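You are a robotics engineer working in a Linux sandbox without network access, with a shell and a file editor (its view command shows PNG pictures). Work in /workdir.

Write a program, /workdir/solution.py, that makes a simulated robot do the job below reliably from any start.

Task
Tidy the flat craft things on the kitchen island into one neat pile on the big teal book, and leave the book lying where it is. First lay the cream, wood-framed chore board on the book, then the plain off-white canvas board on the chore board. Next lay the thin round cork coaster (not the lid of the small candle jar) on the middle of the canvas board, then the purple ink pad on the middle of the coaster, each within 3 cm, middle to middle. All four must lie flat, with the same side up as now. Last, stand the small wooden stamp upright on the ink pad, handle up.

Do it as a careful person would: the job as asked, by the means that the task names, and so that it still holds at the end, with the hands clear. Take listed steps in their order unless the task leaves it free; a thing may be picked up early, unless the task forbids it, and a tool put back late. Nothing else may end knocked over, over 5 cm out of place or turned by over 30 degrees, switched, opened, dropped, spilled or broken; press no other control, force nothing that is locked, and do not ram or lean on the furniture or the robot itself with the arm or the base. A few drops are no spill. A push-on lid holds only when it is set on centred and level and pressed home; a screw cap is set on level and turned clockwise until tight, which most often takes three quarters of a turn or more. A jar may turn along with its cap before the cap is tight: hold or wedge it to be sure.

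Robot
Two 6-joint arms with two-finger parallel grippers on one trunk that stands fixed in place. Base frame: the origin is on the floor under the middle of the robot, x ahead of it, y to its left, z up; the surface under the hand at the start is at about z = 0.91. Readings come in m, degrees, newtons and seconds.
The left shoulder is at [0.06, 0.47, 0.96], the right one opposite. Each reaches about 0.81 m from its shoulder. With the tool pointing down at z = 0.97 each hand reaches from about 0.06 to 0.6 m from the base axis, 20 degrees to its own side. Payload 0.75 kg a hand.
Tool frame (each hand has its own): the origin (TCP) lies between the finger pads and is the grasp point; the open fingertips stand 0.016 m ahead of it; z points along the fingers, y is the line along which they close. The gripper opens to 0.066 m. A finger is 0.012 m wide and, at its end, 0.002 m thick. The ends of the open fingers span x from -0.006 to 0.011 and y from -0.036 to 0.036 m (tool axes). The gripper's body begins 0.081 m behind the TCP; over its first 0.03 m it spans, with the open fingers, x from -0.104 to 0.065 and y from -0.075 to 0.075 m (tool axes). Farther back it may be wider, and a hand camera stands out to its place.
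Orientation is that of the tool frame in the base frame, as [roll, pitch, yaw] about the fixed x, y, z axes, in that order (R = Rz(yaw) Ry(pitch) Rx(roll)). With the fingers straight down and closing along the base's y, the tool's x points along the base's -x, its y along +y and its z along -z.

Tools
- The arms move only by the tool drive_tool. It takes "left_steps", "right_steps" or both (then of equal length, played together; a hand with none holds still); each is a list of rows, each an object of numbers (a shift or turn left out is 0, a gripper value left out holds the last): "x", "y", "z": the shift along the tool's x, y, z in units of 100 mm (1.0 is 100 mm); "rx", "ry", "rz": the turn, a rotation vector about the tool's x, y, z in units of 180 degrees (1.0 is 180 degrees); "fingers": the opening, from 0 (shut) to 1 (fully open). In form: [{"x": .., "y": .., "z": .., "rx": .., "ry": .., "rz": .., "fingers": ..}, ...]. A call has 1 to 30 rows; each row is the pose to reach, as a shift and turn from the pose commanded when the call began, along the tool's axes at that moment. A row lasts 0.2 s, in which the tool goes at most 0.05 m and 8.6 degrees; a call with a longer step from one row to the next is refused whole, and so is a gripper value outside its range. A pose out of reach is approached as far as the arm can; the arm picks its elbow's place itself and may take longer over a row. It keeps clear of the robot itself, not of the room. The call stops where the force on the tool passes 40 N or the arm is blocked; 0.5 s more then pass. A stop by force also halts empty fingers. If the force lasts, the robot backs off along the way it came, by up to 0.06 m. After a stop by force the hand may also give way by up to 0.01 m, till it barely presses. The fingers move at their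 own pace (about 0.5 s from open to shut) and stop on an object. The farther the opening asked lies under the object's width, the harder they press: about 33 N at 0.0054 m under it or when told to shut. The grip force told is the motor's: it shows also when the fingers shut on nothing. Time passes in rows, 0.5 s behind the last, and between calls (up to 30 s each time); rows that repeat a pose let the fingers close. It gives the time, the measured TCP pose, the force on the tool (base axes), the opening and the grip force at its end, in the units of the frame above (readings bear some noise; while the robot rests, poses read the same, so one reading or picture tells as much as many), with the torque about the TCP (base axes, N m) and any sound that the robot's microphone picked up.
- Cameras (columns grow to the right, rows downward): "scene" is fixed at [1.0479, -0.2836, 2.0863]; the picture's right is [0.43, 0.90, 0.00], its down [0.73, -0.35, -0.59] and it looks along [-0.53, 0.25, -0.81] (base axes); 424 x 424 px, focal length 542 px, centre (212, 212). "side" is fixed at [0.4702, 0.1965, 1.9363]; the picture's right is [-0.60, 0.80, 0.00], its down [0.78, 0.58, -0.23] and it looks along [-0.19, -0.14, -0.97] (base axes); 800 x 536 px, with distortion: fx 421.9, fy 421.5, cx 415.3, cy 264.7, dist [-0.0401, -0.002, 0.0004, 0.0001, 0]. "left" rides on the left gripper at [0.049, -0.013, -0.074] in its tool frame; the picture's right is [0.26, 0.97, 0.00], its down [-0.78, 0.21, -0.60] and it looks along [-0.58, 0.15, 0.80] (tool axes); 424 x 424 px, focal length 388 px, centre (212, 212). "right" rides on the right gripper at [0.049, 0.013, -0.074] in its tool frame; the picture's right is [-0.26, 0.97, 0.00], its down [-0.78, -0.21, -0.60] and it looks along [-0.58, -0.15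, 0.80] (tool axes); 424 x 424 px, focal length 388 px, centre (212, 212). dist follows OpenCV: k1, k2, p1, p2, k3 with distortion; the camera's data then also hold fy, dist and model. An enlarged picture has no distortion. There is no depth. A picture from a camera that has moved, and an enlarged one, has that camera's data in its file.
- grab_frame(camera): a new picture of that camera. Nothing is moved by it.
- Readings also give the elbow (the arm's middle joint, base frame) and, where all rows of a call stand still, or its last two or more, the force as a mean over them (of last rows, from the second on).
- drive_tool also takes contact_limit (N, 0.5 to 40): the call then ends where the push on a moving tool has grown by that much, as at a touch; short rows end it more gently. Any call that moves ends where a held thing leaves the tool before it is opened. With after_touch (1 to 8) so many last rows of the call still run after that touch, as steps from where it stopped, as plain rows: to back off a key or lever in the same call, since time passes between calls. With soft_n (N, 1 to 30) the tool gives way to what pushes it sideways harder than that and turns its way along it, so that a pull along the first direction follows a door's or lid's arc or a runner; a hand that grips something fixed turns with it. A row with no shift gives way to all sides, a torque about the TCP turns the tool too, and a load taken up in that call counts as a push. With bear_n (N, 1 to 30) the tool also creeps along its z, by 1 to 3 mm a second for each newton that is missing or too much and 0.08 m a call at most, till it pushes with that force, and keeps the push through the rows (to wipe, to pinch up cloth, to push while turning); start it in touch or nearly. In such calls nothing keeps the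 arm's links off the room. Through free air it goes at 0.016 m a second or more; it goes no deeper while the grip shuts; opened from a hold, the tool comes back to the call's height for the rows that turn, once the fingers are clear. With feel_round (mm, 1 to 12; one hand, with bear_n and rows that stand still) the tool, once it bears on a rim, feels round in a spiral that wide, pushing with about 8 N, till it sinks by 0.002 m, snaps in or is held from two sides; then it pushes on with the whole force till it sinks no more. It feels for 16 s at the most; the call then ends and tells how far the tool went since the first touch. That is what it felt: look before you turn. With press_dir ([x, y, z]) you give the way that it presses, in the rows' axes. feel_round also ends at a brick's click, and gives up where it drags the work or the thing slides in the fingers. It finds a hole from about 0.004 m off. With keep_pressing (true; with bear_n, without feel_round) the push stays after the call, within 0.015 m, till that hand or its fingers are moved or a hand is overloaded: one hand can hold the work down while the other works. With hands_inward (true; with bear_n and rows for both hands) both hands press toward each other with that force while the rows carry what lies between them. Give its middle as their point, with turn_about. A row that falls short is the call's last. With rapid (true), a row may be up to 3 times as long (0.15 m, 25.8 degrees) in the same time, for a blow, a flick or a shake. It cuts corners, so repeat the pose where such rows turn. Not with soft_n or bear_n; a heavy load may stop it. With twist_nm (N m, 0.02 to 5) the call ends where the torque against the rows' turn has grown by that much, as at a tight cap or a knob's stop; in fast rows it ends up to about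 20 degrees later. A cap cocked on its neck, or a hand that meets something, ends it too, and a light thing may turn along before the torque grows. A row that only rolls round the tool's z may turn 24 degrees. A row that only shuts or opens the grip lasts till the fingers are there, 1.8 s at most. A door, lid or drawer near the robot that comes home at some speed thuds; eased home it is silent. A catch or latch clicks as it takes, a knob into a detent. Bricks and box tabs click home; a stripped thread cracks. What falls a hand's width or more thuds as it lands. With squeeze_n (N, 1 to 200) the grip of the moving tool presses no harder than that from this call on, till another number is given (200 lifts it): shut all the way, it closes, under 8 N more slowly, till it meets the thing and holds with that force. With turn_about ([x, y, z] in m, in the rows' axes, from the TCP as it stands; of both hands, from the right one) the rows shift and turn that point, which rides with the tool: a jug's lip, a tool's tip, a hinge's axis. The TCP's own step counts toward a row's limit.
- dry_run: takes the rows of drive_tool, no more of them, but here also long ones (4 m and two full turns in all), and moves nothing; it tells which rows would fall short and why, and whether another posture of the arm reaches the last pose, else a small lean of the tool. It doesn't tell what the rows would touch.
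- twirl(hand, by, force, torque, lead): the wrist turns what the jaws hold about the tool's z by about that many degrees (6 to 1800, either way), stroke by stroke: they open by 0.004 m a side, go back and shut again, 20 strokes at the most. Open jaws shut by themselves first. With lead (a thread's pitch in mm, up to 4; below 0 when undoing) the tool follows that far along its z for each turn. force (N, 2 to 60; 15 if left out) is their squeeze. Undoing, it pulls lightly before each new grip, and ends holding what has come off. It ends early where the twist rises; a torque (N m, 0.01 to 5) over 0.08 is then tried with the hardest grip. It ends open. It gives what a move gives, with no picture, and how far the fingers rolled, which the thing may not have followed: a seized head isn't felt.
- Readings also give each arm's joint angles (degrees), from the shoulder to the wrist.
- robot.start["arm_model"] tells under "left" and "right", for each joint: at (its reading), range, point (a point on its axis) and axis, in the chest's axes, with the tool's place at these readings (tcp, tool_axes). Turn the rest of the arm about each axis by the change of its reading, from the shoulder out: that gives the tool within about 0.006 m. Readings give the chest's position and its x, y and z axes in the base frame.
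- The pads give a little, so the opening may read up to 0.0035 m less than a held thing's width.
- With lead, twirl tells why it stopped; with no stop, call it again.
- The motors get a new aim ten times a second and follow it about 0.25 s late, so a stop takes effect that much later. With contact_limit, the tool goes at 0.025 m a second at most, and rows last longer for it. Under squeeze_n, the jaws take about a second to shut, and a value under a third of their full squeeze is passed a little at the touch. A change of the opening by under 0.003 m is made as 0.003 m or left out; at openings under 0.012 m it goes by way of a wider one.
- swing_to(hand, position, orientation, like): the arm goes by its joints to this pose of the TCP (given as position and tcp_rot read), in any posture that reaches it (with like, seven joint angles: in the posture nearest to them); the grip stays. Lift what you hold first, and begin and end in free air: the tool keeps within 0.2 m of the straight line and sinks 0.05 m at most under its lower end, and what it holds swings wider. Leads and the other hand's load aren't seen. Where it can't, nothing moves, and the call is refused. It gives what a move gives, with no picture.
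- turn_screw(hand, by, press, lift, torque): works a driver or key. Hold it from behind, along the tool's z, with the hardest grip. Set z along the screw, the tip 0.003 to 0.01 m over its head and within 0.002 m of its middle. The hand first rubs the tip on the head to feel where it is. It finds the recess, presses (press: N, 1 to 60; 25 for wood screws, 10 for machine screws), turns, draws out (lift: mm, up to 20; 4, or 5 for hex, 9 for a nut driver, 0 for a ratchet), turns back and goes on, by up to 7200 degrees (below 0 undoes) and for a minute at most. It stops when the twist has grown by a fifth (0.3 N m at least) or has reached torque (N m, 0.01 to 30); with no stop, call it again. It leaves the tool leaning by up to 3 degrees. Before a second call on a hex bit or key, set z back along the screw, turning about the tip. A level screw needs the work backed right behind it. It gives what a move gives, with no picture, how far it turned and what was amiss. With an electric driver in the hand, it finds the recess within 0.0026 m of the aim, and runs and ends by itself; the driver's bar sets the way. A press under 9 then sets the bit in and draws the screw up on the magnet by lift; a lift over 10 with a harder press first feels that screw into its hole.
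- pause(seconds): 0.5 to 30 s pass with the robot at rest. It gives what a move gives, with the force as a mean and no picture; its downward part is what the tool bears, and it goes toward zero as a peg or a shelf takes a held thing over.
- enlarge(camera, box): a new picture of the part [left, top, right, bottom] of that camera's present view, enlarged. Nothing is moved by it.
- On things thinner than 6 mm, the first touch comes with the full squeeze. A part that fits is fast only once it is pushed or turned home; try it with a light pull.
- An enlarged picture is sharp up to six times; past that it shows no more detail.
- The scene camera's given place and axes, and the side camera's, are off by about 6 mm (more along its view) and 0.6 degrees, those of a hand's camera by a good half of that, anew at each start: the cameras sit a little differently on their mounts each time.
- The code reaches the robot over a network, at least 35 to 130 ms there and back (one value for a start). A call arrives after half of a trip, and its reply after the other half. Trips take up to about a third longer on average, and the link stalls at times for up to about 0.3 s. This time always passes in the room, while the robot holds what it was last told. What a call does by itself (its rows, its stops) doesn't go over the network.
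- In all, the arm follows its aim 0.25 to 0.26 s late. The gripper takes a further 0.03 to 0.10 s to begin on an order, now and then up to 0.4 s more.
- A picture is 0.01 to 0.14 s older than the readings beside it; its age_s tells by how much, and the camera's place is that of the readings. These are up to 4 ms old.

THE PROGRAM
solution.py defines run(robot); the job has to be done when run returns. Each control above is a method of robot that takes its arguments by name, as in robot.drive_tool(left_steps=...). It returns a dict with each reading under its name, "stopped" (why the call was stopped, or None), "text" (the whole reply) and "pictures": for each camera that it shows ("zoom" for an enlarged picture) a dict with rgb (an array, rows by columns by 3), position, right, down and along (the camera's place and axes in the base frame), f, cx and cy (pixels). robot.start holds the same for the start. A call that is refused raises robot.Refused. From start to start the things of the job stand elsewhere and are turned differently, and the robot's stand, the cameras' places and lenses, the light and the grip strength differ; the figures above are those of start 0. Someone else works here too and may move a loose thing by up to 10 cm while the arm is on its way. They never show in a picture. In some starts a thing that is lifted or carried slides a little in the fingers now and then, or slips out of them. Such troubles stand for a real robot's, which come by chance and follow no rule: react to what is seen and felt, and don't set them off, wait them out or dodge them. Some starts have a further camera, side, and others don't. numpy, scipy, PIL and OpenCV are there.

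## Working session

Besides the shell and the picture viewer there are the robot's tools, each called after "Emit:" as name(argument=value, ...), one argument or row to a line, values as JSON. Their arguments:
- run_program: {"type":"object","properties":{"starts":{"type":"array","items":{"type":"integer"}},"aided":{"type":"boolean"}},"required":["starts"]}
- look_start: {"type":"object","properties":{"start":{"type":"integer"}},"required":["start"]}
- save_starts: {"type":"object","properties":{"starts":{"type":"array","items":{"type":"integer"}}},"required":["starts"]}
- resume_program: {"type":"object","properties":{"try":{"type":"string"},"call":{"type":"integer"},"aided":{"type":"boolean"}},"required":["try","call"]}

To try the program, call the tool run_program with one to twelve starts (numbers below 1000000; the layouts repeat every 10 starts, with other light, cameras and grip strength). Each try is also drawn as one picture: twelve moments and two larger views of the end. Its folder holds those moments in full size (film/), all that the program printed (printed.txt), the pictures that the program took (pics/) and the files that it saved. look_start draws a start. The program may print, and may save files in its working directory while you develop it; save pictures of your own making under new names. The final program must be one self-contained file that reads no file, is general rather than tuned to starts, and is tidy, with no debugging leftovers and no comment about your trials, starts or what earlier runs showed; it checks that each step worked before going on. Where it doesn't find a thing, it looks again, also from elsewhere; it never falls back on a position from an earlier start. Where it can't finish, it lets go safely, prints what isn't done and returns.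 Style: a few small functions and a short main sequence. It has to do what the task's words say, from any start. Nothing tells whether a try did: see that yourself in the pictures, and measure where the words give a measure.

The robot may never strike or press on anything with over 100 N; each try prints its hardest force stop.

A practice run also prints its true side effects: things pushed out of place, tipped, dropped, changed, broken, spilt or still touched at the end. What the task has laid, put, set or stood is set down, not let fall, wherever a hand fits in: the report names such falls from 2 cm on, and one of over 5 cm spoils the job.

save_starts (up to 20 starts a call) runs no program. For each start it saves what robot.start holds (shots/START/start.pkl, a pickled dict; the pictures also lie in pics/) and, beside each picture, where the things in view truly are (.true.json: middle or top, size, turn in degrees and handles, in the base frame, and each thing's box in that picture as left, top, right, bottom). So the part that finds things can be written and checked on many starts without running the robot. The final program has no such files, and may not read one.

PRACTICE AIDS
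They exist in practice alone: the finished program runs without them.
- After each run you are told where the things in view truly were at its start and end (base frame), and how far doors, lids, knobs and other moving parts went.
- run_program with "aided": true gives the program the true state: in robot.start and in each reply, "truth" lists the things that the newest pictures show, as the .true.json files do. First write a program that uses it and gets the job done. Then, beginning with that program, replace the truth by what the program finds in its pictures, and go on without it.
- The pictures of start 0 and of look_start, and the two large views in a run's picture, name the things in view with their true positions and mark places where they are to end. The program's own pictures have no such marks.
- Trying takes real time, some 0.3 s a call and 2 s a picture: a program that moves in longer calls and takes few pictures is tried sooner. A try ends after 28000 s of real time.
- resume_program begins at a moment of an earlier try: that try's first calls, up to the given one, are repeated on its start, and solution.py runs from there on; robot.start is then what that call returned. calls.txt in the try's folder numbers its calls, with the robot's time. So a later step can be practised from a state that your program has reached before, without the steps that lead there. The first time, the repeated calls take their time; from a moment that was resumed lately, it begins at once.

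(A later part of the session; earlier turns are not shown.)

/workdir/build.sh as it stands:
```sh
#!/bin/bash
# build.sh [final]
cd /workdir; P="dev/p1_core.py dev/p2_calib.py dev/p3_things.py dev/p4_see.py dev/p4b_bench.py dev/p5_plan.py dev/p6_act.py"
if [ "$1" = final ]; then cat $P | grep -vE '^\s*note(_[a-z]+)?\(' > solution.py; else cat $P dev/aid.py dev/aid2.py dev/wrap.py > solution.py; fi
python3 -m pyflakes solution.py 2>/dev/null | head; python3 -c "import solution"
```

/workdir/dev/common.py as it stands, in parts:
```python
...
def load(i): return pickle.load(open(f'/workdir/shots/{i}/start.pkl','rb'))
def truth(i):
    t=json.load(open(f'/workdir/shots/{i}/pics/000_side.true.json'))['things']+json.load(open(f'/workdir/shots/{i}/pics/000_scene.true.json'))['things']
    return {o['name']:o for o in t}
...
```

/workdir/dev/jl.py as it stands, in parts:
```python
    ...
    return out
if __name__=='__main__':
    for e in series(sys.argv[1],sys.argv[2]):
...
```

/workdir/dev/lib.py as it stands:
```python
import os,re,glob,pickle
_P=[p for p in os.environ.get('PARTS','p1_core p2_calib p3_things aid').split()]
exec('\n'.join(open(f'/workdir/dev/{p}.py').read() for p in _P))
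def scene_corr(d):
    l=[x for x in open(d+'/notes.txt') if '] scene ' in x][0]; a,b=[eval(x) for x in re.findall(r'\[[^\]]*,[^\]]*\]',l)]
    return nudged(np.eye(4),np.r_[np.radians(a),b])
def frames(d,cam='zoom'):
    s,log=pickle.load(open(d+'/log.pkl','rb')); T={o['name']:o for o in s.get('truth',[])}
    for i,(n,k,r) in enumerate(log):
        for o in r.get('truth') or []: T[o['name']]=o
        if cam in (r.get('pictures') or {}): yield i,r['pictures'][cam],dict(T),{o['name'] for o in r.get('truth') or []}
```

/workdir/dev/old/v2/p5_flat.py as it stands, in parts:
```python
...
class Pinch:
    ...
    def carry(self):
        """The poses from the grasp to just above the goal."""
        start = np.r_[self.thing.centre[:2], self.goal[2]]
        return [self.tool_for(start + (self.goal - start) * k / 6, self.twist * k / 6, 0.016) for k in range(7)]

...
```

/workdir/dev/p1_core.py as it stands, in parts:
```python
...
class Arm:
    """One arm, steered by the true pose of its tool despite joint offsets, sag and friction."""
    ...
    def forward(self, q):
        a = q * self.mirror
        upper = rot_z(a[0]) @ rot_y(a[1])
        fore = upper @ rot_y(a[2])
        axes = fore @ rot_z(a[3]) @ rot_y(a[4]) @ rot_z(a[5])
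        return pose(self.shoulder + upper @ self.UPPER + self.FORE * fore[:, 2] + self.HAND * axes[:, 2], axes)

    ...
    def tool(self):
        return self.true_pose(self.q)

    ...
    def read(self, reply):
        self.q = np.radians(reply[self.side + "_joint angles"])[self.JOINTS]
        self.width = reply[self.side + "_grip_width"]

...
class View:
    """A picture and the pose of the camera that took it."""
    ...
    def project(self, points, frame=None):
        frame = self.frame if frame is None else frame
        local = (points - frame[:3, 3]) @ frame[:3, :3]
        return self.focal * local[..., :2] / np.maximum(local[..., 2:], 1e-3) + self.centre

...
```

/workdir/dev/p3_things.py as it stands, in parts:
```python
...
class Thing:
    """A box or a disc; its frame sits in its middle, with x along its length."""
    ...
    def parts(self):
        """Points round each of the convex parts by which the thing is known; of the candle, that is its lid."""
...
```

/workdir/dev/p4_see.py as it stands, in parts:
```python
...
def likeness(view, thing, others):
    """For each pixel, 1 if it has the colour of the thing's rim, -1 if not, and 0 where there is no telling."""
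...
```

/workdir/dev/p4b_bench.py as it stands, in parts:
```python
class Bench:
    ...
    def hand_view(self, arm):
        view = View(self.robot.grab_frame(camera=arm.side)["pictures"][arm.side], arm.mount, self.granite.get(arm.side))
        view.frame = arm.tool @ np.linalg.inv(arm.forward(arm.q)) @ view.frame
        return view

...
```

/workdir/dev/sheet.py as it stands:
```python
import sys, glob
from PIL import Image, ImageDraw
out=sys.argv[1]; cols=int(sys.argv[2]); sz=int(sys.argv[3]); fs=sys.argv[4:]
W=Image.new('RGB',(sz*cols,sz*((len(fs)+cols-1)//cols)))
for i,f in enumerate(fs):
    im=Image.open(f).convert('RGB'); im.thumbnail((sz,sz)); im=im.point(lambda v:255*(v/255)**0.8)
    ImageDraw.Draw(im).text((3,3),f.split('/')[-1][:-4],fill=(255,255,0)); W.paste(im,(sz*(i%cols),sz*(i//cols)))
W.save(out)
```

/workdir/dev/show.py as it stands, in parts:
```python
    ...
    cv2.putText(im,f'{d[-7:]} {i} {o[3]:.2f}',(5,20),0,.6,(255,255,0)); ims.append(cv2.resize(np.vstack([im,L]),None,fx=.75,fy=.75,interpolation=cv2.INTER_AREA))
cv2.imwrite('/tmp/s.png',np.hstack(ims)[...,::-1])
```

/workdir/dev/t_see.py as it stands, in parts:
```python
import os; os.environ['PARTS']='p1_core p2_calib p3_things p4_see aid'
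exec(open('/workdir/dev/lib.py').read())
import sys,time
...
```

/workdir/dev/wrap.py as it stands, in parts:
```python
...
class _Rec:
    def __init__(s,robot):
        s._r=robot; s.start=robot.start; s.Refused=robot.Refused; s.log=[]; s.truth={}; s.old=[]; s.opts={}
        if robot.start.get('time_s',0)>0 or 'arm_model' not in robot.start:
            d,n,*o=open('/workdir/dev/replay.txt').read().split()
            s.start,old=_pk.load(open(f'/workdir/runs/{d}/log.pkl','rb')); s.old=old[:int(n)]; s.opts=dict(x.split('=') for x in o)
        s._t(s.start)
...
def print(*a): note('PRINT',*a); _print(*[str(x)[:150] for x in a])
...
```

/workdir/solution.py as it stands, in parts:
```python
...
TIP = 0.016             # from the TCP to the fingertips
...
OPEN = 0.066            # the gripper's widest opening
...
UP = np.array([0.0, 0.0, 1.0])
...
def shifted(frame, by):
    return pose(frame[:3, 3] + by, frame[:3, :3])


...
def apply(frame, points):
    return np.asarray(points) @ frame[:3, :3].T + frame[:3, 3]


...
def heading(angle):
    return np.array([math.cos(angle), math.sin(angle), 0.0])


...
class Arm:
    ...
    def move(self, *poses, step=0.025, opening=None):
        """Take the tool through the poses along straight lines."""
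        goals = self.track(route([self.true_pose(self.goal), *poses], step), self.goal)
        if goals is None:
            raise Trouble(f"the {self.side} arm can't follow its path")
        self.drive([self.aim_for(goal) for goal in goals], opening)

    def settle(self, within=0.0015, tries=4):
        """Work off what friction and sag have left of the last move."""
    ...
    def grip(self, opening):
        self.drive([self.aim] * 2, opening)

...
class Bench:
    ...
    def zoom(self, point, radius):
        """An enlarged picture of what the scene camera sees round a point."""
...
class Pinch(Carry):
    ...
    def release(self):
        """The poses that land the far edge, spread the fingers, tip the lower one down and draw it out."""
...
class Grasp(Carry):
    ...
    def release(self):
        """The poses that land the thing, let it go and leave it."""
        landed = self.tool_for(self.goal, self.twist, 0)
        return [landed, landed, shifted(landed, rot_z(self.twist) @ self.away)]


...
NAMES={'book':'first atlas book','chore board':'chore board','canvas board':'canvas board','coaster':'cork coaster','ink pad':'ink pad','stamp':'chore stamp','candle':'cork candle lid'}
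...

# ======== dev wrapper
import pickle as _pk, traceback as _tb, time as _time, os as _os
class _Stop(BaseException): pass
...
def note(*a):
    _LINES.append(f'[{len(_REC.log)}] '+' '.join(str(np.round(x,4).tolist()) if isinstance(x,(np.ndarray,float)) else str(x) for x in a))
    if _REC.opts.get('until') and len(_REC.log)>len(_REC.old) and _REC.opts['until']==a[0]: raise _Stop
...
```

```bash
cd /workdir; cut -c1-190 runs/011_start20/notes.txt | grep -v " check " | head -150
```

```text
[28] speckles left [80, 51, 80, 80]
[41] speckles right [80, 80, 80, 80]
[53] left [-0.77, 0.2, -0.44, 0.9, 2.64, 0.53] [-0.0, 0.0015, 0.0024] [-0.1442, -0.0206, -0.02]
[53] right [1.41, -0.04, 0.18, -2.03, -1.1, 0.96] [0.0009, -0.0036, -0.0029] [-0.0111, 0.046, 0.0355]
[53] scene [0.0229, -0.3383, -0.565] [-0.0005, -0.0018, -0.0044]
[53] front [-0.012, 0.258] cpu 9
[53] STATE chore board [-0.07, 0.163, -0.028] -3
[53] Push chore board left [0.3176, 0.2688] 0.0421 [0.0, -0.0, -1.0] cpu 9
[56]       glance scene chore board 0.35 [0.339, 0.253, 0.913] -1  vs guess [0, 0, 0] 1 vs truth [-5, 2, 0] 1 tilt 0
[57] STOPPED stopped in row 2 (left hand): the force on the tool passed its limit at 49 N (the readings are from after the stop); the commanded pose is now the measured one
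[60] PRINT Looking again: the left arm was stopped: stopped in row 2 (left hand): the force on the tool passed its limit at 49 N (the readings are from after the stop); the commanded pose is
[69] STATE chore board [-0.069, 0.164, -0.028] -3
[69] Push chore board left [0.3176, 0.2688] 0.0406 [0.0, -0.0, -1.0] cpu 10
[72]       glance scene chore board 0.33 [0.339, 0.253, 0.913] -1  vs guess [0, -1, 0] 1 vs truth [-5, 2, 0] 1 tilt 0
[73] STOPPED stopped in row 2 (left hand): the force on the tool passed its limit at 41 N (the readings are from after the stop); the commanded pose is now the measured one
[76] PRINT Looking again: the left arm was stopped: stopped in row 2 (left hand): the force on the tool passed its limit at 41 N (the readings are from after the stop); the commanded pose is
[85] STATE chore board [-0.07, 0.164, -0.028] -3
[85] Push chore board left [0.3176, 0.2688] 0.0406 [0.0, -0.0, -1.0] cpu 11
[88]       glance scene chore board 0.33 [0.339, 0.253, 0.913] -1  vs guess [0, -1, 0] 1 vs truth [-5, 2, 0] 1 tilt 0
[89] STOPPED stopped in row 2 (left hand): the force on the tool passed its limit at 40 N (the readings are from after the stop); the commanded pose is now the measured one
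[92] PRINT Looking again: the left arm was stopped: stopped in row 2 (left hand): the force on the tool passed its limit at 40 N (the readings are from after the stop); the commanded pose is
[101] STATE chore board [-0.07, 0.164, -0.028] -3
[101] Push chore board left [0.3183, 0.2688] 0.0412 [-0.0, 0.0, -1.0] cpu 13
[104]       glance scene chore board 0.35 [0.339, 0.253, 0.913] -2  vs guess [0, -1, 0] 0 vs truth [-5, 2, 0] 0 tilt 0
[105] STOPPED stopped in row 2 (left hand): the force on the tool passed its limit at 41 N (the readings are from after the stop); the commanded pose is now the measured one
[108] PRINT Looking again: the left arm was stopped: stopped in row 2 (left hand): the force on the tool passed its limit at 41 N (the readings are from after the stop); the commanded pose i
[117] STATE chore board [-0.07, 0.164, -0.028] -3
[117] Push chore board left [0.3176, 0.2688] 0.0406 [0.1846, -0.1815, -0.9659] cpu 14
[120]       glance scene chore board 0.42 [0.339, 0.252, 0.913] -1  vs guess [0, -2, 0] 1 vs truth [-5, 1, 0] 1 tilt 0
[121] STOPPED stopped in row 2 (left hand): the force on the tool passed its limit at 55 N (the readings are from after the stop); the commanded pose is now the measured one
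[124] PRINT Looking again: the left arm was stopped: stopped in row 2 (left hand): the force on the tool passed its limit at 55 N (the readings are from after the stop); the commanded pose i
[133] STATE chore board [-0.07, 0.164, -0.028] -2
[133] Drag chore board left [0.3179, 0.2664] 0.0 [0.0, -0.0, -1.0] cpu 15
[136]       glance scene chore board 0.39 [0.339, 0.253, 0.913] -2  vs guess [0, -1, 0] 0 vs truth [-5, 2, 0] 0 tilt 0
[138]       glance scene chore board 0.35 [0.339, 0.253, 0.913] -2  vs guess [0, 0, 0] 0 vs truth [-5, 2, 0] 0 tilt 0
[139]    pressed  tip [0.3605, 0.254, 0.9162] miss [0.0003, 0.001, 0.0072] F [1.8, 0.3, 23.9] w 0.0
[140]    slid     tip [0.3437, 0.2646, 0.916] miss [0.0044, -0.0016, 0.007] F [13.6, -8.3, 8.0] w 0.0
[141]       glance scene chore board 0.22 [0.324, 0.263, 0.913] -1  vs guess [6, -3, 0] 1 vs truth [-4, 2, 0] 1 tilt 0
[142]    slid     tip [0.3384, 0.2678, 0.9164] miss [0.005, -0.0015, 0.0074] F [13.8, -8.9, 8.6] w 0.0
[143]       glance scene chore board 0.25 [0.321, 0.265, 0.913] -1  vs guess [3, -1, 0] 0 vs truth [-4, 2, 0] 1 tilt 0
[144]    slid     tip [0.3348, 0.2696, 0.9161] miss [0.0045, -0.0006, 0.0071] F [14.0, -8.6, 7.7] w 0.0
[145]       glance scene chore board 0.26 [0.318, 0.266, 0.913] -1  vs guess [0, 0, 0] 0 vs truth [-5, 2, 0] 1 tilt 0
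[156] STATE chore board [-0.0911, 0.1774, -0.028] -2
[156] CARRY chore board left [10.0, 2.0, 8.0] 0.016 cpu 16
[160]       glance scene chore board 0.39 [0.318, 0.267, 0.913] -2  vs guess [0, 0, 0] 0 vs truth [-5, 3, 0] 0 tilt 0
[162]       glance scene chore board 0.38 [0.318, 0.267, 0.913] -2  vs guess [0, 0, 0] 0 vs truth [-5, 3, 0] 0 tilt 0
[167]    at grasp tip [0.2481, 0.2563, 0.9123] miss [-0.0003, 0.0011, -0.0008] F [1.7, 1.7, 4.6] w 0.0299
[168]    gripped  tip [0.2482, 0.2566, 0.913] miss [-0.0003, 0.0014, -0.0001] F [0.0, -2.3, 3.2] w 0.0083
[169]    lifted   tip [0.2492, 0.2552, 0.9826] miss [-0.0003, -0.0014, 0.0002] F [1.9, 0.8, -10.2] w 0.0054
[174]    hover    tip [0.3418, 0.0749, 0.9823] miss [0.0007, -0.0018, -0.0001] F [-0.1, 0.3, -8.8] w 0.0054
[175]       glance scene held chore board 0.44 [0.41, 0.09, 0.972] 1 tilt 8 vs guess [0, 2, 0] 1 vs truth [-4, 5, -1] 1 tilt 8
[176]       glance scene book 0.42 [0.408, 0.09, 0.924] 0  vs guess [-1, 0, 0] 0 vs truth [-7, 10, 0] -1 tilt 90
[179]    landed   tip [0.3402, 0.0753, 0.9658] miss [-0.0009, 0.0006, -0.0005] F [-0.4, -3.6, 4.5] w 0.0054
[187]    away     tip [0.3049, 0.0669, 0.9925] miss [-0.0007, -0.0003, -0.0009] F [0.9, 2.0, -9.0] w 0.0659
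[196] STATE canvas board [-0.018, -0.212, -0.034] -20
[196] Push canvas board right [0.3328, -0.1158] 0.0402 [0.2462, -0.0797, -0.9659] cpu 18
[199]       glance scene canvas board 0.4 [0.391, -0.128, 0.912] -17  vs guess [2, 0, 0] 1 vs truth [1, 3, 0] 1 tilt 0
[201]       glance scene canvas board 0.36 [0.391, -0.128, 0.912] -17  vs guess [0, 0, 0] 0 vs truth [1, 3, 0] 1 tilt 0
[202]    pressed  tip [0.5024, -0.1542, 0.9112] miss [0.002, -0.0018, -0.0007] F [22.4, 16.1, 2.2] w 0.04
[203]    slid     tip [0.4453, -0.143, 0.911] miss [0.0031, -0.0028, -0.0009] F [17.1, 15.9, 1.3] w 0.04
[204]       glance scene canvas board 0.32 [0.334, -0.113, 0.912] -18  vs guess [1, 3, 0] -1 vs truth [-1, 3, 0] 0 tilt 0
[215] STATE canvas board [-0.0742, -0.1968, -0.034] -20
[215] CARRY canvas board right [0.0, 18.0, 8.0] 0.016 cpu 19
[219]       glance scene canvas board 0.68 [0.333, -0.113, 0.912] -18  vs guess [0, 0, 0] 0 vs truth [-1, 3, 0] 0 tilt 0
[221]       glance scene canvas board 0.68 [0.333, -0.113, 0.912] -18  vs guess [0, 0, 0] 0 vs truth [-1, 3, 0] 0 tilt 0
[227]    at grasp tip [0.2547, -0.1132, 0.9117] miss [0.0004, -0.0003, -0.0004] F [-1.2, 2.3, 5.3] w 0.0299
[228]    gripped  tip [0.2549, -0.1128, 0.9117] miss [0.0005, -0.0, -0.0005] F [-2.2, 5.9, 4.3] w 0.0065
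[229]    lifted   tip [0.2572, -0.1134, 0.9875] miss [0.0007, -0.0003, -0.0025] F [1.5, -1.7, -10.7] w 0.0032
[230]    hover    tip [0.3354, 0.0601, 0.9909] miss [0.0009, 0.0001, 0.0009] F [-5.1, -18.5, 2.5] w 0.0032
[231]       glance scene held canvas board 0.66 [0.41, 0.083, 0.98] 0 tilt 8 vs guess [1, -1, 0] 0 vs truth [-3, 2, -1] 0 tilt 8
[232]       glance scene chore board 0.02 [0.406, 0.087, 0.941] 2  vs guess [-1, 3, 0] 0 vs truth [-5, 5, 0] 1 tilt 0
[236]    landed   tip [0.3318, 0.0608, 0.9727] miss [-0.0016, -0.0003, -0.0013] F [0.2, 3.7, 5.1] w 0.0032
[244]    away     tip [0.2981, 0.0504, 0.9949] miss [-0.0005, 0.0008, -0.0044] F [0.2, -1.0, -10.5] w 0.0655
[253] STATE canvas board [-0.043, -0.023, 0.0] 0
[253] Push canvas board left [0.406, 0.084] 0.0443 [-0.0, -0.0, -1.0] cpu 20
[256]       glance scene canvas board 0.54 [0.363, 0.06, 0.946] 2  vs guess [0, -1, 0] 0 vs truth [-4, 1, 0] 0 tilt 0
[258]       glance scene canvas board 0.54 [0.363, 0.06, 0.946] 2  vs guess [0, 0, 0] 0 vs truth [-4, 1, 0] 0 tilt 0
[259]    pressed  tip [0.2527, 0.0037, 0.9406] miss [-0.0007, -0.0005, -0.0014] F [4.2, -11.1, 2.2] w 0.0439
[260]    slid     tip [0.2948, 0.0274, 0.9404] miss [-0.0015, -0.0008, -0.0016] F [8.4, -17.3, 1.9] w 0.0439
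[261]       glance scene canvas board 0.6 [0.408, 0.084, 0.946] 2  vs guess [2, 0, 0] 0 vs truth [-4, 3, 0] 1 tilt 0
[272] STATE coaster [-0.083, -0.396, -0.038] -2
[272] Push coaster right [0.2797, -0.061] 0.04 [0.0, -0.0, -1.0] cpu 22
[275]       glance scene coaster 0.67 [0.326, -0.313, 0.913] 0  vs guess [0, -1, 0] 0 vs truth [2, 4, 0] 0 tilt 0
[277]       glance scene coaster 0.6 [0.326, -0.313, 0.913] 0  vs guess [0, 0, 0] 0 vs truth [2, 4, 0] 0 tilt 0
[278]    pressed  tip [0.338, -0.367, 0.9124] miss [0.0027, -0.0048, 0.0034] F [-11.6, -11.5, 5.1] w 0.0392
[279]    slid     tip [0.2883, -0.1106, 0.9099] miss [-0.0004, -0.0005, 0.0009] F [-9.3, -14.9, -3.1] w 0.0396
[280]       glance scene coaster 0.33 [0.279, -0.058, 0.913] 0  vs guess [-1, 3, 0] 0 vs truth [-2, 2, 0] 0 tilt 0
[291] STATE coaster [-0.1303, -0.141, -0.038] -2
[291] CARRY coaster right [0.0, 30.0, 26.0] 0.016 cpu 24
[295]       glance scene coaster 0.49 [0.279, -0.057, 0.913] 0  vs guess [0, 0, 0] 0 vs truth [-1, 3, 0] 0 tilt 0
[297]       glance scene coaster 0.51 [0.279, -0.057, 0.913] 0  vs guess [0, 0, 0] 0 vs truth [-1, 3, 0] 0 tilt 0
[303]    at grasp tip [0.2533, -0.0571, 0.9121] miss [0.0006, -0.0002, -0.0009] F [-1.9, 1.2, 4.1] w 0.0295
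[304]    gripped  tip [0.2541, -0.0569, 0.9126] miss [0.0014, 0.0, -0.0004] F [-0.7, -3.5, 6.1] w 0.0072
[305]    lifted   tip [0.2595, -0.058, 0.9964] miss [0.0, -0.0009, -0.003] F [-2.0, -1.1, -8.4] w 0.005
[310]    hover    tip [0.3938, 0.0752, 1.0002] miss [0.0013, 0.0009, 0.0007] F [7.2, 21.5, -2.1] w 0.005
[311]       glance scene held coaster 0.62 [0.414, 0.085, 0.989] 30 tilt 25 vs guess [1, -2, 0] 0 vs truth [-3, 3, -2] 0 tilt 25
[312]       glance scene canvas board 0.53 [0.408, 0.084, 0.946] 2  vs guess [-1, 0, 0] 0 vs truth [-4, 3, 0] 1 tilt 0
[316]    landed   tip [0.3909, 0.0768, 0.9825] miss [-0.0006, 0.0005, -0.001] F [1.7, 4.2, 6.0] w 0.005
[324]    away     tip [0.3625, 0.061, 1.0005] miss [-0.0012, 0.0009, -0.0029] F [0.4, -1.4, -9.9] w 0.0655
[333] STATE ink pad [0.21, 0.211, -0.044] -24
[333] CARRY ink pad left [6.0, -6.0, 65.0] 0.016 cpu 25
[338]       glance hand ink pad 0.61 [0.617, 0.295, 0.916] 6  vs guess [-2, 0, 0] 0 vs truth [-7, 3, 0] 1 tilt 0
[340]       glance hand ink pad 0.64 [0.618, 0.295, 0.916] 5  vs guess [1, 0, 0] -1 vs truth [-6, 3, 0] 0 tilt 0
[348]    at grasp tip [0.6175, 0.2951, 0.916] miss [-0.0004, 0.0001, -0.0007] F [-16.7, 7.3, -3.7] w 0.0659
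[349]    gripped  tip [0.6176, 0.2943, 0.9178] miss [-0.0003, -0.0006, 0.0012] F [-8.6, 4.1, 0.8] w 0.0551
[350]    lifted   tip [0.6166, 0.294, 0.9742] miss [-0.0009, -0.0009, -0.0018] F [-1.1, 0.6, -9.5] w 0.0551
[352]    hover    tip [0.4081, 0.0837, 0.9767] miss [-0.0004, -0.0003, 0.0008] F [-10.6, 16.0, -5.8] w 0.0551
[353]       glance hand held ink pad 0.46 [0.41, 0.083, 0.977] -1  vs guess [1, -1, 0] -1 vs truth [-3, 1, 0] 0 tilt 0
[354]       glance scene coaster 0.42 [0.408, 0.085, 0.951] 30  vs guess [-1, 1, 0] 0 vs truth [-4, 4, 0] 0 tilt 0
[357]    landed   tip [0.4074, 0.0856, 0.9607] miss [-0.0002, 0.0006, 0.0007] F [3.2, -3.0, 7.6] w 0.0551
[361]    away     tip [0.3963, 0.085, 0.9974] miss [-0.0006, 0.0001, -0.0002] F [0.6, 0.6, -8.6] w 0.0659
[370] STATE stamp [0.215, 0.036, -0.056] 44
[370] CARRY stamp left [-32.0, 0.0, 45.0] 0.016 cpu 27
[375]       glance hand stamp 0.32 [0.625, 0.124, 0.939] 53  vs guess [-1, 1, 0] 9 vs truth [-4, 4, 0] 13 tilt 0
[377]       glance hand stamp 0.44 [0.623, 0.125, 0.939] 43  vs guess [-2, 1, 0] -1 vs truth [-6, 5, 0] 3 tilt 0
[381]    at grasp tip [0.6314, 0.1206, 0.9483] miss [0.0012, -0.0, -0.0007] F [-19.1, 11.9, -2.9] w 0.0659
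[382]    gripped  tip [0.6321, 0.1202, 0.9498] miss [0.0018, -0.0004, 0.0008] F [-10.1, 6.5, 0.1] w 0.0209
[383]    lifted   tip [0.6311, 0.1215, 1.0202] miss [0.0, 0.0014, -0.0] F [0.2, -0.6, -8.2] w 0.0209
[384]    hover    tip [0.4197, 0.0821, 1.0193] miss [0.0006, 0.0, -0.001] F [10.4, -12.8, 0.6] w 0.0209
[385]       glance hand held stamp 0.36 [0.408, 0.088, 1.01] 20  vs guess [-4, 1, 0] -24 vs truth [-9, 4, 1] -20 tilt 1
[386]       glance scene ink pad 0.51 [0.409, 0.087, 0.96] 0  vs guess [-2, 0, 0] 0 vs truth [-4, 2, 0] 1 tilt 0
[389]    landed   tip [0.425, 0.0818, 1.004] miss [0.0018, 0.0007, -0.0003] F [3.7, -4.7, 9.0] w 0.0209
[393]    away     tip [0.4077, 0.0899, 1.0391] miss [-0.0003, -0.0003, 0.0021] F [1.5, 0.1, -8.2] w 0.0659
[402] PRINT The pile stands.
[402] real 803 cpu 28
```

```bash
cd /workdir; cut -c1-170 runs/011_start24/notes.txt | grep -vE "check (candle|stamp|ink|coaster)"
```

```text
[9]       check book 0.41 [0.412, 0.083, 0.924] 1  vs truth [-3, 3, 0] 0 tilt 90
[10]       check chore board 0.36 [0.333, 0.309, 0.913] 65  vs truth [-5, -4, 0] 0 tilt 0
[11]       check canvas board 0.79 [0.373, -0.146, 0.912] 23  vs truth [1, -7, 0] 1 tilt 0
[28] speckles left [80, 80, 80, 80]
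[41] speckles right [80, 80, 80, 80]
[48]       check canvas board 0.76 [0.375, -0.138, 0.912] 23  vs truth [3, 1, 0] 1 tilt 0
[49]       check chore board 0.39 [0.337, 0.316, 0.913] 65  vs truth [-1, 3, 0] 0 tilt 0
[50]       check book 0.37 [0.415, 0.09, 0.924] 0  vs truth [0, 10, 0] -1 tilt 90
[53] left [-0.58, 0.01, 0.02, 0.01, 0.58, -0.98] [-0.0009, -0.0012, 0.0038] [0.1699, -0.0008, 0.0168]
[53] right [1.1, 0.01, -0.04, -1.49, -2.03, -0.17] [-0.0048, 0.0018, 0.0025] [-0.0578, -0.1491, -0.0754]
[53] scene [-0.0729, 0.2099, 0.0585] [0.0044, -0.0007, 0.0029]
[53] front [-0.009, 0.264] cpu 10
[53] STATE chore board [-0.078, 0.226, -0.028] 65
[53] CARRY chore board left [30.0, -65.0, 14.0] 0.016 cpu 10
[57]       glance scene chore board 0.38 [0.337, 0.316, 0.913] 65  vs guess [0, 0, 0] 0 vs truth [-1, 3, 0] 0 tilt 0
[60]       glance scene chore board 0.38 [0.337, 0.316, 0.913] 65  vs guess [0, 0, 0] 0 vs truth [-1, 3, 0] 0 tilt 0
[65]    at grasp tip [0.2523, 0.2656, 0.913] miss [0.0001, -0.0013, 0.0001] F [-1.4, 8.8, 4.8] w 0.03
[66]    gripped  tip [0.2524, 0.2656, 0.9132] miss [0.0003, -0.0014, 0.0002] F [-0.1, 8.4, 5.1] w 0.0074
[67]    lifted   tip [0.2572, 0.2688, 1.0108] miss [-0.0001, 0.0002, 0.0004] F [-1.0, 0.2, -9.7] w 0.0052
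[68]    hover    tip [0.3395, 0.1428, 1.0111] miss [0.0011, 0.0005, 0.0007] F [-7.3, 8.5, 0.4] w 0.0052
[69]       glance scene held chore board 0.54 [0.419, 0.089, 0.987] 1 tilt 13 vs guess [0, 0, 0] 0 vs truth [3, 4, 1] 2 tilt 14
[70]       glance scene book 0.4 [0.414, 0.09, 0.924] 0  vs guess [-1, 0, 0] 0 vs truth [-1, 10, 0] -1 tilt 90
[73]    landed   tip [0.3378, 0.1415, 0.9943] miss [-0.0005, -0.0007, -0.0002] F [1.6, -0.9, 8.0] w 0.0052
[81]    away     tip [0.3124, 0.1596, 0.9961] miss [0.0001, -0.0007, 0.0026] F [1.3, -0.2, -8.8] w 0.0658
[88]       check canvas board 0.79 [0.375, -0.138, 0.912] 23  vs truth [3, 1, 0] 1 tilt 0
[89]       check chore board 0.46 [0.419, 0.086, 0.941] -1  vs truth [2, 4, 0] -1 tilt 0
[90]       check book 0.35 [0.415, 0.09, 0.924] 0  vs truth [0, 10, 0] -1 tilt 90
[90] STATE canvas board [-0.044, -0.224, -0.034] 24
[90] Push canvas board right [0.3505, -0.1221] 0.0483 [0.0, -0.0, -1.0] cpu 11
[93]       glance scene canvas board 0.41 [0.374, -0.138, 0.912] 23  vs guess [-1, 0, 0] 0 vs truth [2, 1, 0] 1 tilt 0
[96]       glance scene canvas board 0.37 [0.374, -0.138, 0.912] 22  vs guess [0, 0, 0] -1 vs truth [2, 1, 0] 0 tilt 0
[97]    pressed  tip [0.4553, -0.1939, 0.9109] miss [0.0035, -0.0017, 0.0019] F [17.8, 7.6, 2.7] w 0.048
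[98]    slid     tip [0.4322, -0.182, 0.9106] miss [0.004, -0.0057, 0.0016] F [17.5, 8.9, 4.1] w 0.0479
[99]       glance scene canvas board 0.4 [0.359, -0.122, 0.912] 23  vs guess [9, 0, 0] 1 vs truth [1, 1, 0] 0 tilt 0
[100]    slid     tip [0.4231, -0.1804, 0.9106] miss [0.0039, -0.0041, 0.0016] F [18.6, 10.3, 3.3] w 0.0477
[101]       glance scene canvas board 0.39 [0.356, -0.118, 0.912] 23  vs guess [6, 4, 0] 0 vs truth [2, 1, 0] 1 tilt 0
[102]    slid     tip [0.4167, -0.182, 0.9109] miss [0.0034, -0.0018, 0.0019] F [17.5, 10.9, 3.4] w 0.0477
[103]       glance scene canvas board 0.41 [0.354, -0.118, 0.912] 23  vs guess [4, 4, 0] 0 vs truth [1, 0, 0] 1 tilt 0
[112]       check canvas board 0.67 [0.355, -0.117, 0.912] 23  vs truth [2, 1, 0] 1 tilt 0
[113]       check chore board 0.4 [0.419, 0.086, 0.941] -1  vs truth [2, 4, 0] -1 tilt 0
[114]       check book 0.34 [0.415, 0.09, 0.924] 0  vs truth [0, 10, 0] -1 tilt 90
[114] STATE canvas board [-0.0635, -0.2031, -0.034] 24
[114] CARRY canvas board left [-10.0, -23.0, 8.0] 0.016 cpu 13
[120]       glance scene canvas board 0.67 [0.355, -0.117, 0.912] 23  vs guess [0, 0, 0] 0 vs truth [2, 1, 0] 1 tilt 0
[122]       glance scene canvas board 0.67 [0.355, -0.117, 0.912] 23  vs guess [0, 0, 0] 0 vs truth [2, 1, 0] 1 tilt 0
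[129]    at grasp tip [0.2589, -0.0992, 0.9095] miss [0.0003, 0.0009, -0.0026] F [0.8, 2.0, 2.5] w 0.0298
[130]    gripped  tip [0.2595, -0.0996, 0.9139] miss [0.0008, 0.0005, 0.0016] F [1.2, 10.4, 4.6] w 0.0052
[131]    lifted   tip [0.2594, -0.0999, 0.9914] miss [-0.002, -0.0003, -0.002] F [1.6, -0.7, -8.0] w 0.0029
[133]    hover    tip [0.3399, 0.1395, 0.994] miss [0.0008, 0.0007, 0.0004] F [2.5, -11.3, -9.4] w 0.0029
[134]       glance scene held canvas board 0.46 [0.422, 0.086, 0.981] 0 tilt 7 vs guess [2, 1, 0] 0 vs truth [3, 3, 2] 1 tilt 8
[135]       glance scene chore board 0.18 [0.417, 0.086, 0.941] 0  vs guess [-2, 0, 0] 1 vs truth [0, 4, 0] 0 tilt 0
[137]    landed   tip [0.3371, 0.1379, 0.9774] miss [-0.0002, -0.0001, -0.0001] F [2.4, -1.2, 7.6] w 0.0029
[145]    away     tip [0.3106, 0.1538, 1.0004] miss [-0.0008, -0.0009, 0.001] F [1.7, -2.2, -9.1] w 0.066
[152]       check canvas board 0.05 [0.376, 0.112, 0.946] 1  vs truth [-1, 3, 0] 0 tilt 0
[156]       check canvas board 0.04 [0.375, 0.112, 0.946] 1  vs truth [-2, 3, 0] 0 tilt 0
[157]       check chore board -0.06 [0.414, 0.088, 0.941] -1  vs truth [-3, 6, 0] -1 tilt 0
[161]       check chore board -0.04 [0.414, 0.088, 0.941] -1  vs truth [-3, 6, 0] -1 tilt 0
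[162]       check book 0.19 [0.387, 0.09, 0.924] 0  vs truth [-28, 10, 0] -1 tilt 90
[166]       check book 0.19 [0.385, 0.09, 0.924] 0  vs truth [-30, 10, 0] -1 tilt 90
[167]       check book -0.12 [0.415, -0.072, 0.924] 0  vs truth [0, -152, 0] -1 tilt 90
[168]       check book -0.12 [0.416, -0.072, 0.924] 0  vs truth [1, -152, 0] -1 tilt 90
[182]       check book 0.19 [0.386, 0.09, 0.924] 0  vs truth [-29, 10, 0] -1 tilt 90
[195] PRINT Not finished: the book is not to be found.
[195] real 398 cpu 19
```

```bash
cd /workdir; cat > dev/seen.py <<'E'
import os; os.environ['PARTS']='p1_core p2_calib p3_things p4_see aid'
exec(open('/workdir/dev/lib.py').read())
import sys
_C={}
def load_run(d):
    if d not in _C:
        s,log=pickle.load(open(d+'/log.pkl','rb')); S=pickle.load(open(d+'/seen.pkl','rb')); T={o['name']:o for o in s.get('truth',[])}; out={}
        class Rb: start=s
        arms={k:Arm(Rb,k) for k in('left','right')}
        for k,a in arms.items(): a.offset,a.mount=S['arms'][k]
        seen={x[0]:x for x in S['seen']}
        for i,(n,k,r) in enumerate(log):
            for o in r.get('truth') or []: T[o['name']]=o
            if 'left_joint angles' in r and n not in('enlarge','grab_frame'):
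                for a in arms.values(): a.read(r)
            if i in seen and i>45:
                _,tag,score,name,frame,guess,things=seen[i]
                if n=='enlarge': v=View(r['pictures']['zoom'],S['mount'],S['granite']['scene'])
                else:
                    a=arms[k['camera']]; v=View(r['pictures'][a.side],a.mount,S['granite'][a.side]); v.frame=a.tool@np.linalg.inv(a.forward(a.q))@v.frame
                out[i+1]=dict(d=d,i=i+1,view=v,tag=tag,score=score,thing=Thing(name,frame),guess=None if guess is None else Thing(name,guess),others=[Thing(k,f) for k,f in things.items() if k!=name],truth=dict(T))
        _C[d]=out
    return _C[d]
def panel(c,extra=()):
    v=c['view']; im=v.rgb.copy(); L=np.repeat(np.uint8(127+127*likeness(v,c['guess'] or c['thing'],c['others']))[...,None],3,-1)
    for t,col in((c['guess'],(0,255,0)),(c['thing'],(255,0,0)),*[(e,(0,128,255)) for e in extra]):
        for part in t.parts() if t else ():
            cv2.polylines(L,[cv2.convexHull(np.int32(v.project(part)))],True,col,1)
    cv2.putText(im,f"{c['d'][-7:]} {c['i']} {c['thing'].name} {c['score']:.2f}",(5,20),0,.6,(255,255,0)); return np.vstack([im,L])
def sheet(ps,f='/tmp/s.png'):
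    im=np.hstack(ps); k=min(1,1600/im.shape[1]); cv2.imwrite(f,cv2.resize(im,None,fx=k,fy=k,interpolation=cv2.INTER_AREA)[...,::-1])
if __name__=='__main__':
    ps=[]
    for a in sys.argv[1:]:
        if '_' in a: d='/workdir/runs/'+a
        else: ps.append(panel(load_run(d)[int(a)]))
    sheet(ps)
E
python3 dev/seen.py 011_start24 90 152 162 011_start20 385
python3 - <<'E'
import pickle,numpy as np
s,log=pickle.load(open('/workdir/runs/011_start20/log.pkl','rb'))
for i in list(range(53,60))+[118,119,120,134,135,136,137]:
    n,k,r=log[i]; print(i+1,n,len(k.get('left_steps',[])),r.get('left_position'),r.get('left_tcp_rot'),r.get('left_ft_force'),r.get('left_joint angles'),r.get('left_grip_width'))
print(log[56][1])
E
```

```text
54 swing_to 0 [0.4255, 0.1841, 1.0833] [173.0, 17.5, 123.1] [-11.9, 10.4, -7.1] [38.6, 8.0, 0.0, 77.5, -1.4, 75.8, -17.1] 0.0659
55 drive_tool 6 [0.4403, 0.1716, 0.9544] [177.9, 3.1, 123.7] [-3.7, 2.4, 3.5] [38.6, 24.0, 0.0, 76.8, -1.1, 75.7, -17.5] 0.0421
56 enlarge 0 None None None None None
57 drive_tool 2 [0.4405, 0.1718, 0.9539] [177.5, 4.6, 123.6] [7.8, -4.7, 36.1] [38.5, 22.9, 0.0, 78.7, -1.0, 73.2, -17.6] 0.0421
58 drive_tool 2 [0.4404, 0.1717, 0.9545] [177.5, 4.9, 123.6] [3.6, -2.4, 1.3] [38.5, 22.7, 0.0, 79.0, -0.9, 73.0, -17.7] 0.0421
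59 drive_tool 1 [0.4442, 0.1691, 0.9545] [177.6, 4.5, 123.6] [-14.8, 11.7, -3.7] [38.4, 23.9, 0.0, 76.9, -1.0, 74.2, -17.7] 0.0421
60 drive_tool 2 [0.4463, 0.168, 0.9714] [177.6, 4.3, 123.6] [-0.5, -0.2, -7.5] [38.4, 24.0, 0.0, 73.6, -1.0, 77.6, -17.8] 0.0421
119 drive_tool 6 [0.4383, 0.1772, 0.9578] [178.6, 18.2, 133.5] [-11.0, 8.6, -2.6] [37.1, 13.9, 0.0, 93.5, 1.8, 54.5, -10.0] 0.0421
120 enlarge 0 None None None None None
121 drive_tool 2 [0.4387, 0.177, 0.9557] [178.4, 19.5, 133.6] [1.9, 1.8, 30.9] [37.1, 13.4, 0.0, 94.9, 2.0, 52.3, -10.0] 0.0418
135 drive_tool 7 [0.3628, 0.2494, 0.9536] [178.8, 2.2, 140.6] [-5.2, 4.6, -1.0] [36.6, 4.7, 0.0, 104.9, -1.2, 68.1, -2.4] 0.0
136 enlarge 0 None None None None None
137 drive_tool 2 [0.3637, 0.2485, 0.9352] [178.8, 2.4, 140.6] [2.3, -1.0, 6.4] [36.7, 6.1, 0.0, 106.8, -1.2, 64.7, -2.3] 0.0
138 enlarge 0 None None None None None
{'left_steps': [{'x': 0.05930192537403289, 'y': -0.022639895004836208, 'z': 0.15784272942849897, 'rx': 0.0020140706085893193, 'ry': 0.0061309972727105295, 'rz': 0.00032006463976293886}, {'x': 0.06539736524748957, 'y': -0.027082457974910157, 'z': 0.2574262938131533, 'rx': 0.0020733639210820543, 'ry': 0.006123880897964094, 'rz': 0.0005049061680638399}]}
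```

View /tmp/s.png

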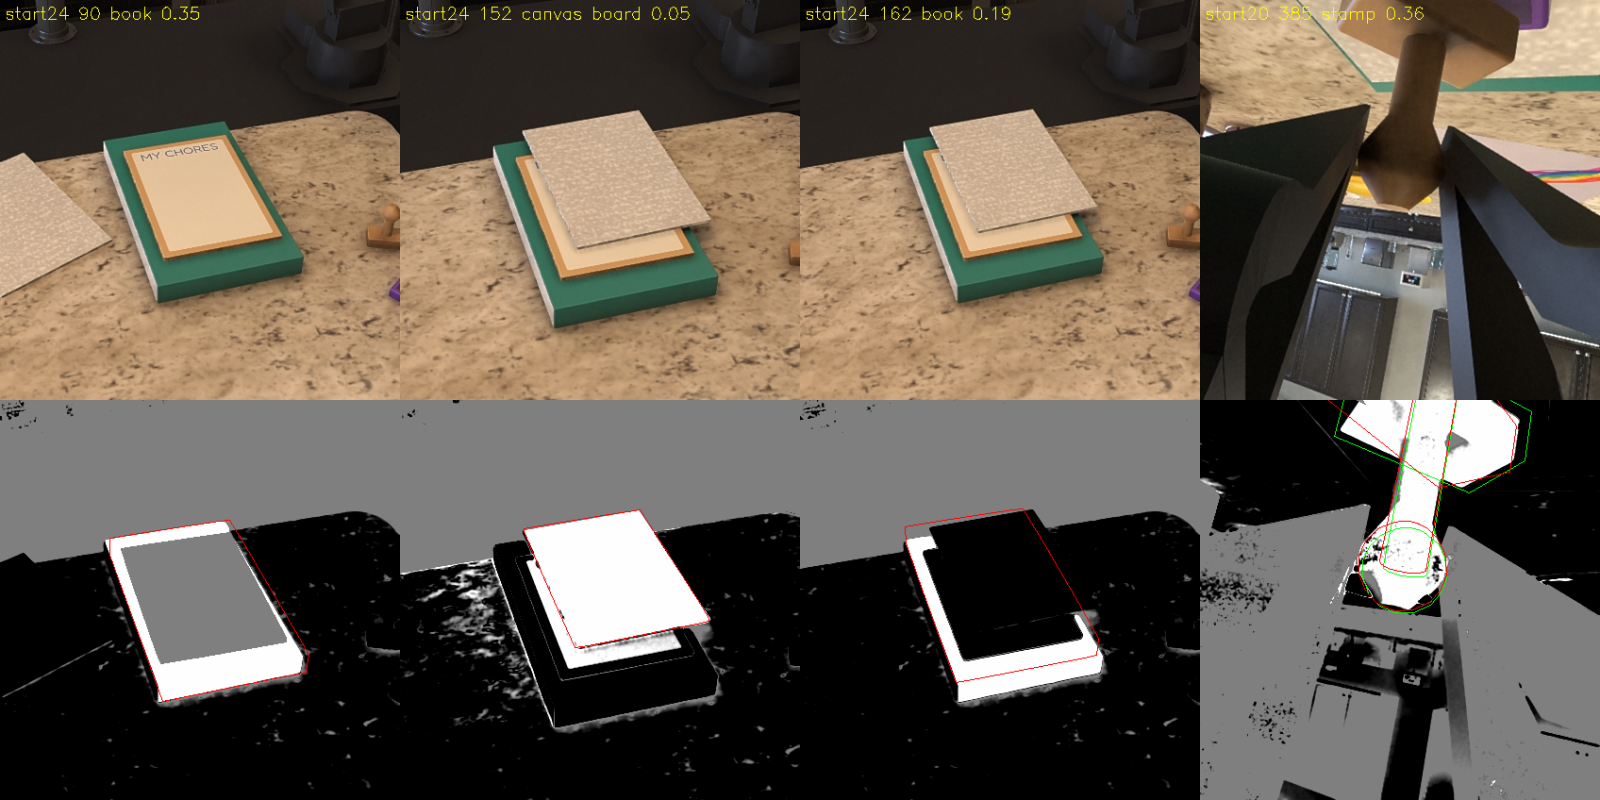

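```bash
cd /workdir; cat > dev/exp6.py <<'E'

def set_down(bench, carry):
    arm = carry.arm; name=carry.thing.name
    landed, freed, *away = carry.release()
    with suppress(Trouble):
        arm.move(shifted(landed, 0.005 * UP), step=0.008)
        arm.settle()
        arm.move(landed, step=0.006)
        arm.settle(tries=1)
    up=np.sign(landed[2,1]); ahead=heading(carry.yaw+carry.twist)
    def show(tag,pic=True):
        tip=apply(arm.tool,[0,-up*arm.width/2,TIP])
        bench.zoom(tip,0.06)
        if pic: arm.robot.grab_frame(camera=arm.side)
        o=arm.robot.truth[NAMES[name]]
        note(tag,'tip along %.1f z %.1f'%(1000*(tip-carry.goal)@ahead,1000*(tip[2]-carry.goal[2]+carry.width/2)),'dip %d'%math.degrees(math.asin(-arm.tool[2,2])),'thing along %.1f'%(1000*(np.array(o['centre'])-carry.goal)@ahead),o['yaw'],o['tilt'],o['foot_top_z'],_REC.last.get(arm.side+'_ft_force'))
    show('landed')
    arm.grip(carry.loose); show('loose')
    arm.move(freed, step=0.004, opening=(min(OPEN, carry.loose + 0.004), OPEN)); arm.grip(OPEN); show('spread')
    for k,frame in enumerate(away):
        arm.move(frame,step=0.012); show('away%d'%k)
    note('STATE')
E
./build.sh; cp solution.py /tmp/base.py; python3 - <<'E'
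s=open('/tmp/base.py').read(); i=s.index('\n# ======== dev wrapper')
open('/workdir/solution.py','w').write(s[:i]+open('/workdir/dev/exp6.py').read()+s[i:])
E
echo "011_start24 137 until=STATE" > dev/replay.txt; sed -n 133,140p runs/011_start24/calls.txt
```

```text
133 131.2 s drive_tool
134 131.2 s enlarge
135 131.4 s enlarge
136 132.5 s drive_tool
137 133.3 s drive_tool
138 135.8 s drive_tool
139 137.8 s drive_tool
140 138.8 s drive_tool
```

Emit:
resume_program(
  try="011_start24",
  call=137,
  aided=true,
)

```text
start 24: the program ran to its end; ended at 133 s after 0 calls; force stops 0; side effects: canvas board is still touched; picture: runs/012_start24/film.png
truly, at the start (base frame, m): chore board middle [0.338, 0.313, 0.913], turned 155.0 degrees; first atlas book middle [0.415, 0.08, 0.924], turned -179.0 degrees; canvas board middle [0.372, -0.139, 0.912], turned -158.0 degrees; cork coaster middle [0.371, -0.312, 0.913], turned -77.0 degrees; ink pad middle [0.624, 0.288, 0.916], turned 33.0 degrees; chore stamp middle [0.528, 0.281, 0.939], turned 67.0 degrees; cork candle lid middle [0.58, -0.265, 0.968], turned 90.0 degrees; cedar candle middle [0.58, -0.265, 0.935], turned 115.0 degrees
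truly, at the end (base frame, m): chore board middle [0.417, 0.082, 0.941], turned 90.0 degrees; first atlas book middle [0.415, 0.08, 0.924], turned 124.0 degrees; canvas board middle [0.417, 0.083, 0.963], turned 180.0 degrees; cork coaster middle [0.371, -0.312, 0.913], turned -77.0 degrees; ink pad middle [0.624, 0.288, 0.916], turned 33.0 degrees; chore stamp middle [0.528, 0.281, 0.939], turned 67.0 degrees
on.py", line 656, in zoom
    reply = self.robot.enlarge(camera="scene", box=np.r_[middle - half, middle + half].tolist())
  File "solution.py", line 1289, in g
    assert n==name,('replay differs',len(s.log),n,name)
           ^^^^^^^
AssertionError: ('replay differs', 73, 'drive_tool', 'enlarge')
```

```bash
cd /workdir; cat > dev/mkexp.sh <<'E'
#!/bin/bash
# mkexp.sh base.py exp.py : exp's set_down takes over near the end of the replay
python3 - "$1" "$2" <<'P'
import sys
s=open(sys.argv[1]).read(); i=s.index('\n# ======== dev wrapper')
e=open(sys.argv[2]).read().replace('def set_down(bench, carry):\n','_sd=set_down\ndef set_down(bench, carry):\n    if len(_REC.log)+12<len(_REC.old): return _sd(bench,carry)\n')
open('/workdir/solution.py','w').write(s[:i]+e+s[i:])
P
E
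chmod +x dev/mkexp.sh; dev/mkexp.sh runs/011_start24/solution.py dev/exp6.py
```

```text
(no output)
```

Emit:
resume_program(
  try="011_start24",
  call=137,
  aided=true,
)

```text
start 24: the program ran to its end; ended at 159 s after 24 calls; force stops 0; side effects: canvas board is still touched; picture: runs/013_start24/film.png
truly, at the start (base frame, m): chore board middle [0.338, 0.313, 0.913], turned 155.0 degrees; first atlas book middle [0.415, 0.08, 0.924], turned -179.0 degrees; canvas board middle [0.372, -0.139, 0.912], turned -158.0 degrees; cork coaster middle [0.371, -0.312, 0.913], turned -77.0 degrees; ink pad middle [0.624, 0.288, 0.916], turned 33.0 degrees; chore stamp middle [0.528, 0.281, 0.939], turned 67.0 degrees; cork candle lid middle [0.58, -0.265, 0.968], turned 90.0 degrees; cedar candle middle [0.58, -0.265, 0.935], turned 115.0 degrees
truly, at the end (base frame, m): chore board middle [0.417, 0.082, 0.941], turned 90.0 degrees; first atlas book middle [0.415, 0.08, 0.924], turned 133.0 degrees; canvas board middle [0.388, 0.102, 0.969], turned -179.0 degrees; cork coaster middle [0.371, -0.312, 0.913], turned -77.0 degrees; ink pad middle [0.624, 0.288, 0.916], turned 33.0 degrees; chore stamp middle [0.528, 0.281, 0.939], turned 67.0 degrees
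[139] landed tip along -97.2 z 31.9 dip 7 thing along -0.0 180.0 8 [0.943, 0.983] [2.4, -1.2, 7.6]
[142] loose tip along -98.4 z 25.5 dip 8 thing along -0.9 180.0 7 [0.944, 0.977] [-0.2, 0.2, 3.2]
[146] spread tip along -95.8 z 28.2 dip 7 thing along 2.2 180.0 7 [0.943, 0.98] [-1.3, -0.4, -11.7]
[149] away0 tip along -104.0 z 22.6 dip 23 thing along -2.3 180.0 7 [0.944, 0.978] [-1.1, -2.4, -9.6]
[152] away1 tip along -111.4 z 15.1 dip 39 thing along -2.3 180.0 7 [0.944, 0.974] [-5.7, 9.6, -3.1]
[155] away2 tip along -118.4 z 8.6 dip 54 thing along -3.6 -180.0 6 [0.944, 0.971] [-6.5, 9.6, -3.6]
[158] away3 tip along -146.0 z 4.8 dip 55 thing along -30.8 -180.0 5 [0.944, 0.968] [7.5, -10.8, -0.2]
[161] away4 tip along -154.9 z 37.2 dip 54 thing along -34.7 -179.0 12 [0.944, 0.993] [1.9, 0.4, -9.0]
[161] STATE
[161] real 66 cpu 12
```

```bash
cd /workdir; ls runs/013_start24/pics; python3 dev/sheet.py /tmp/s.png 4 400 $(ls runs/013_start24/pics/*zoom.png | tail -8)
```

```text
161_zoom.json
161_zoom.png
163_left.json
163_left.png
165_zoom.json
165_zoom.png
166_left.json
166_left.png
169_zoom.json
169_zoom.png
170_left.json
170_left.png
173_zoom.json
173_zoom.png
174_left.json
174_left.png
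176_zoom.json
176_zoom.png
177_left.json
177_left.png
179_zoom.json
179_zoom.png
180_left.json
180_left.png
182_zoom.json
182_zoom.png
183_left.json
183_left.png
185_zoom.json
185_zoom.png
186_left.json
186_left.png
```

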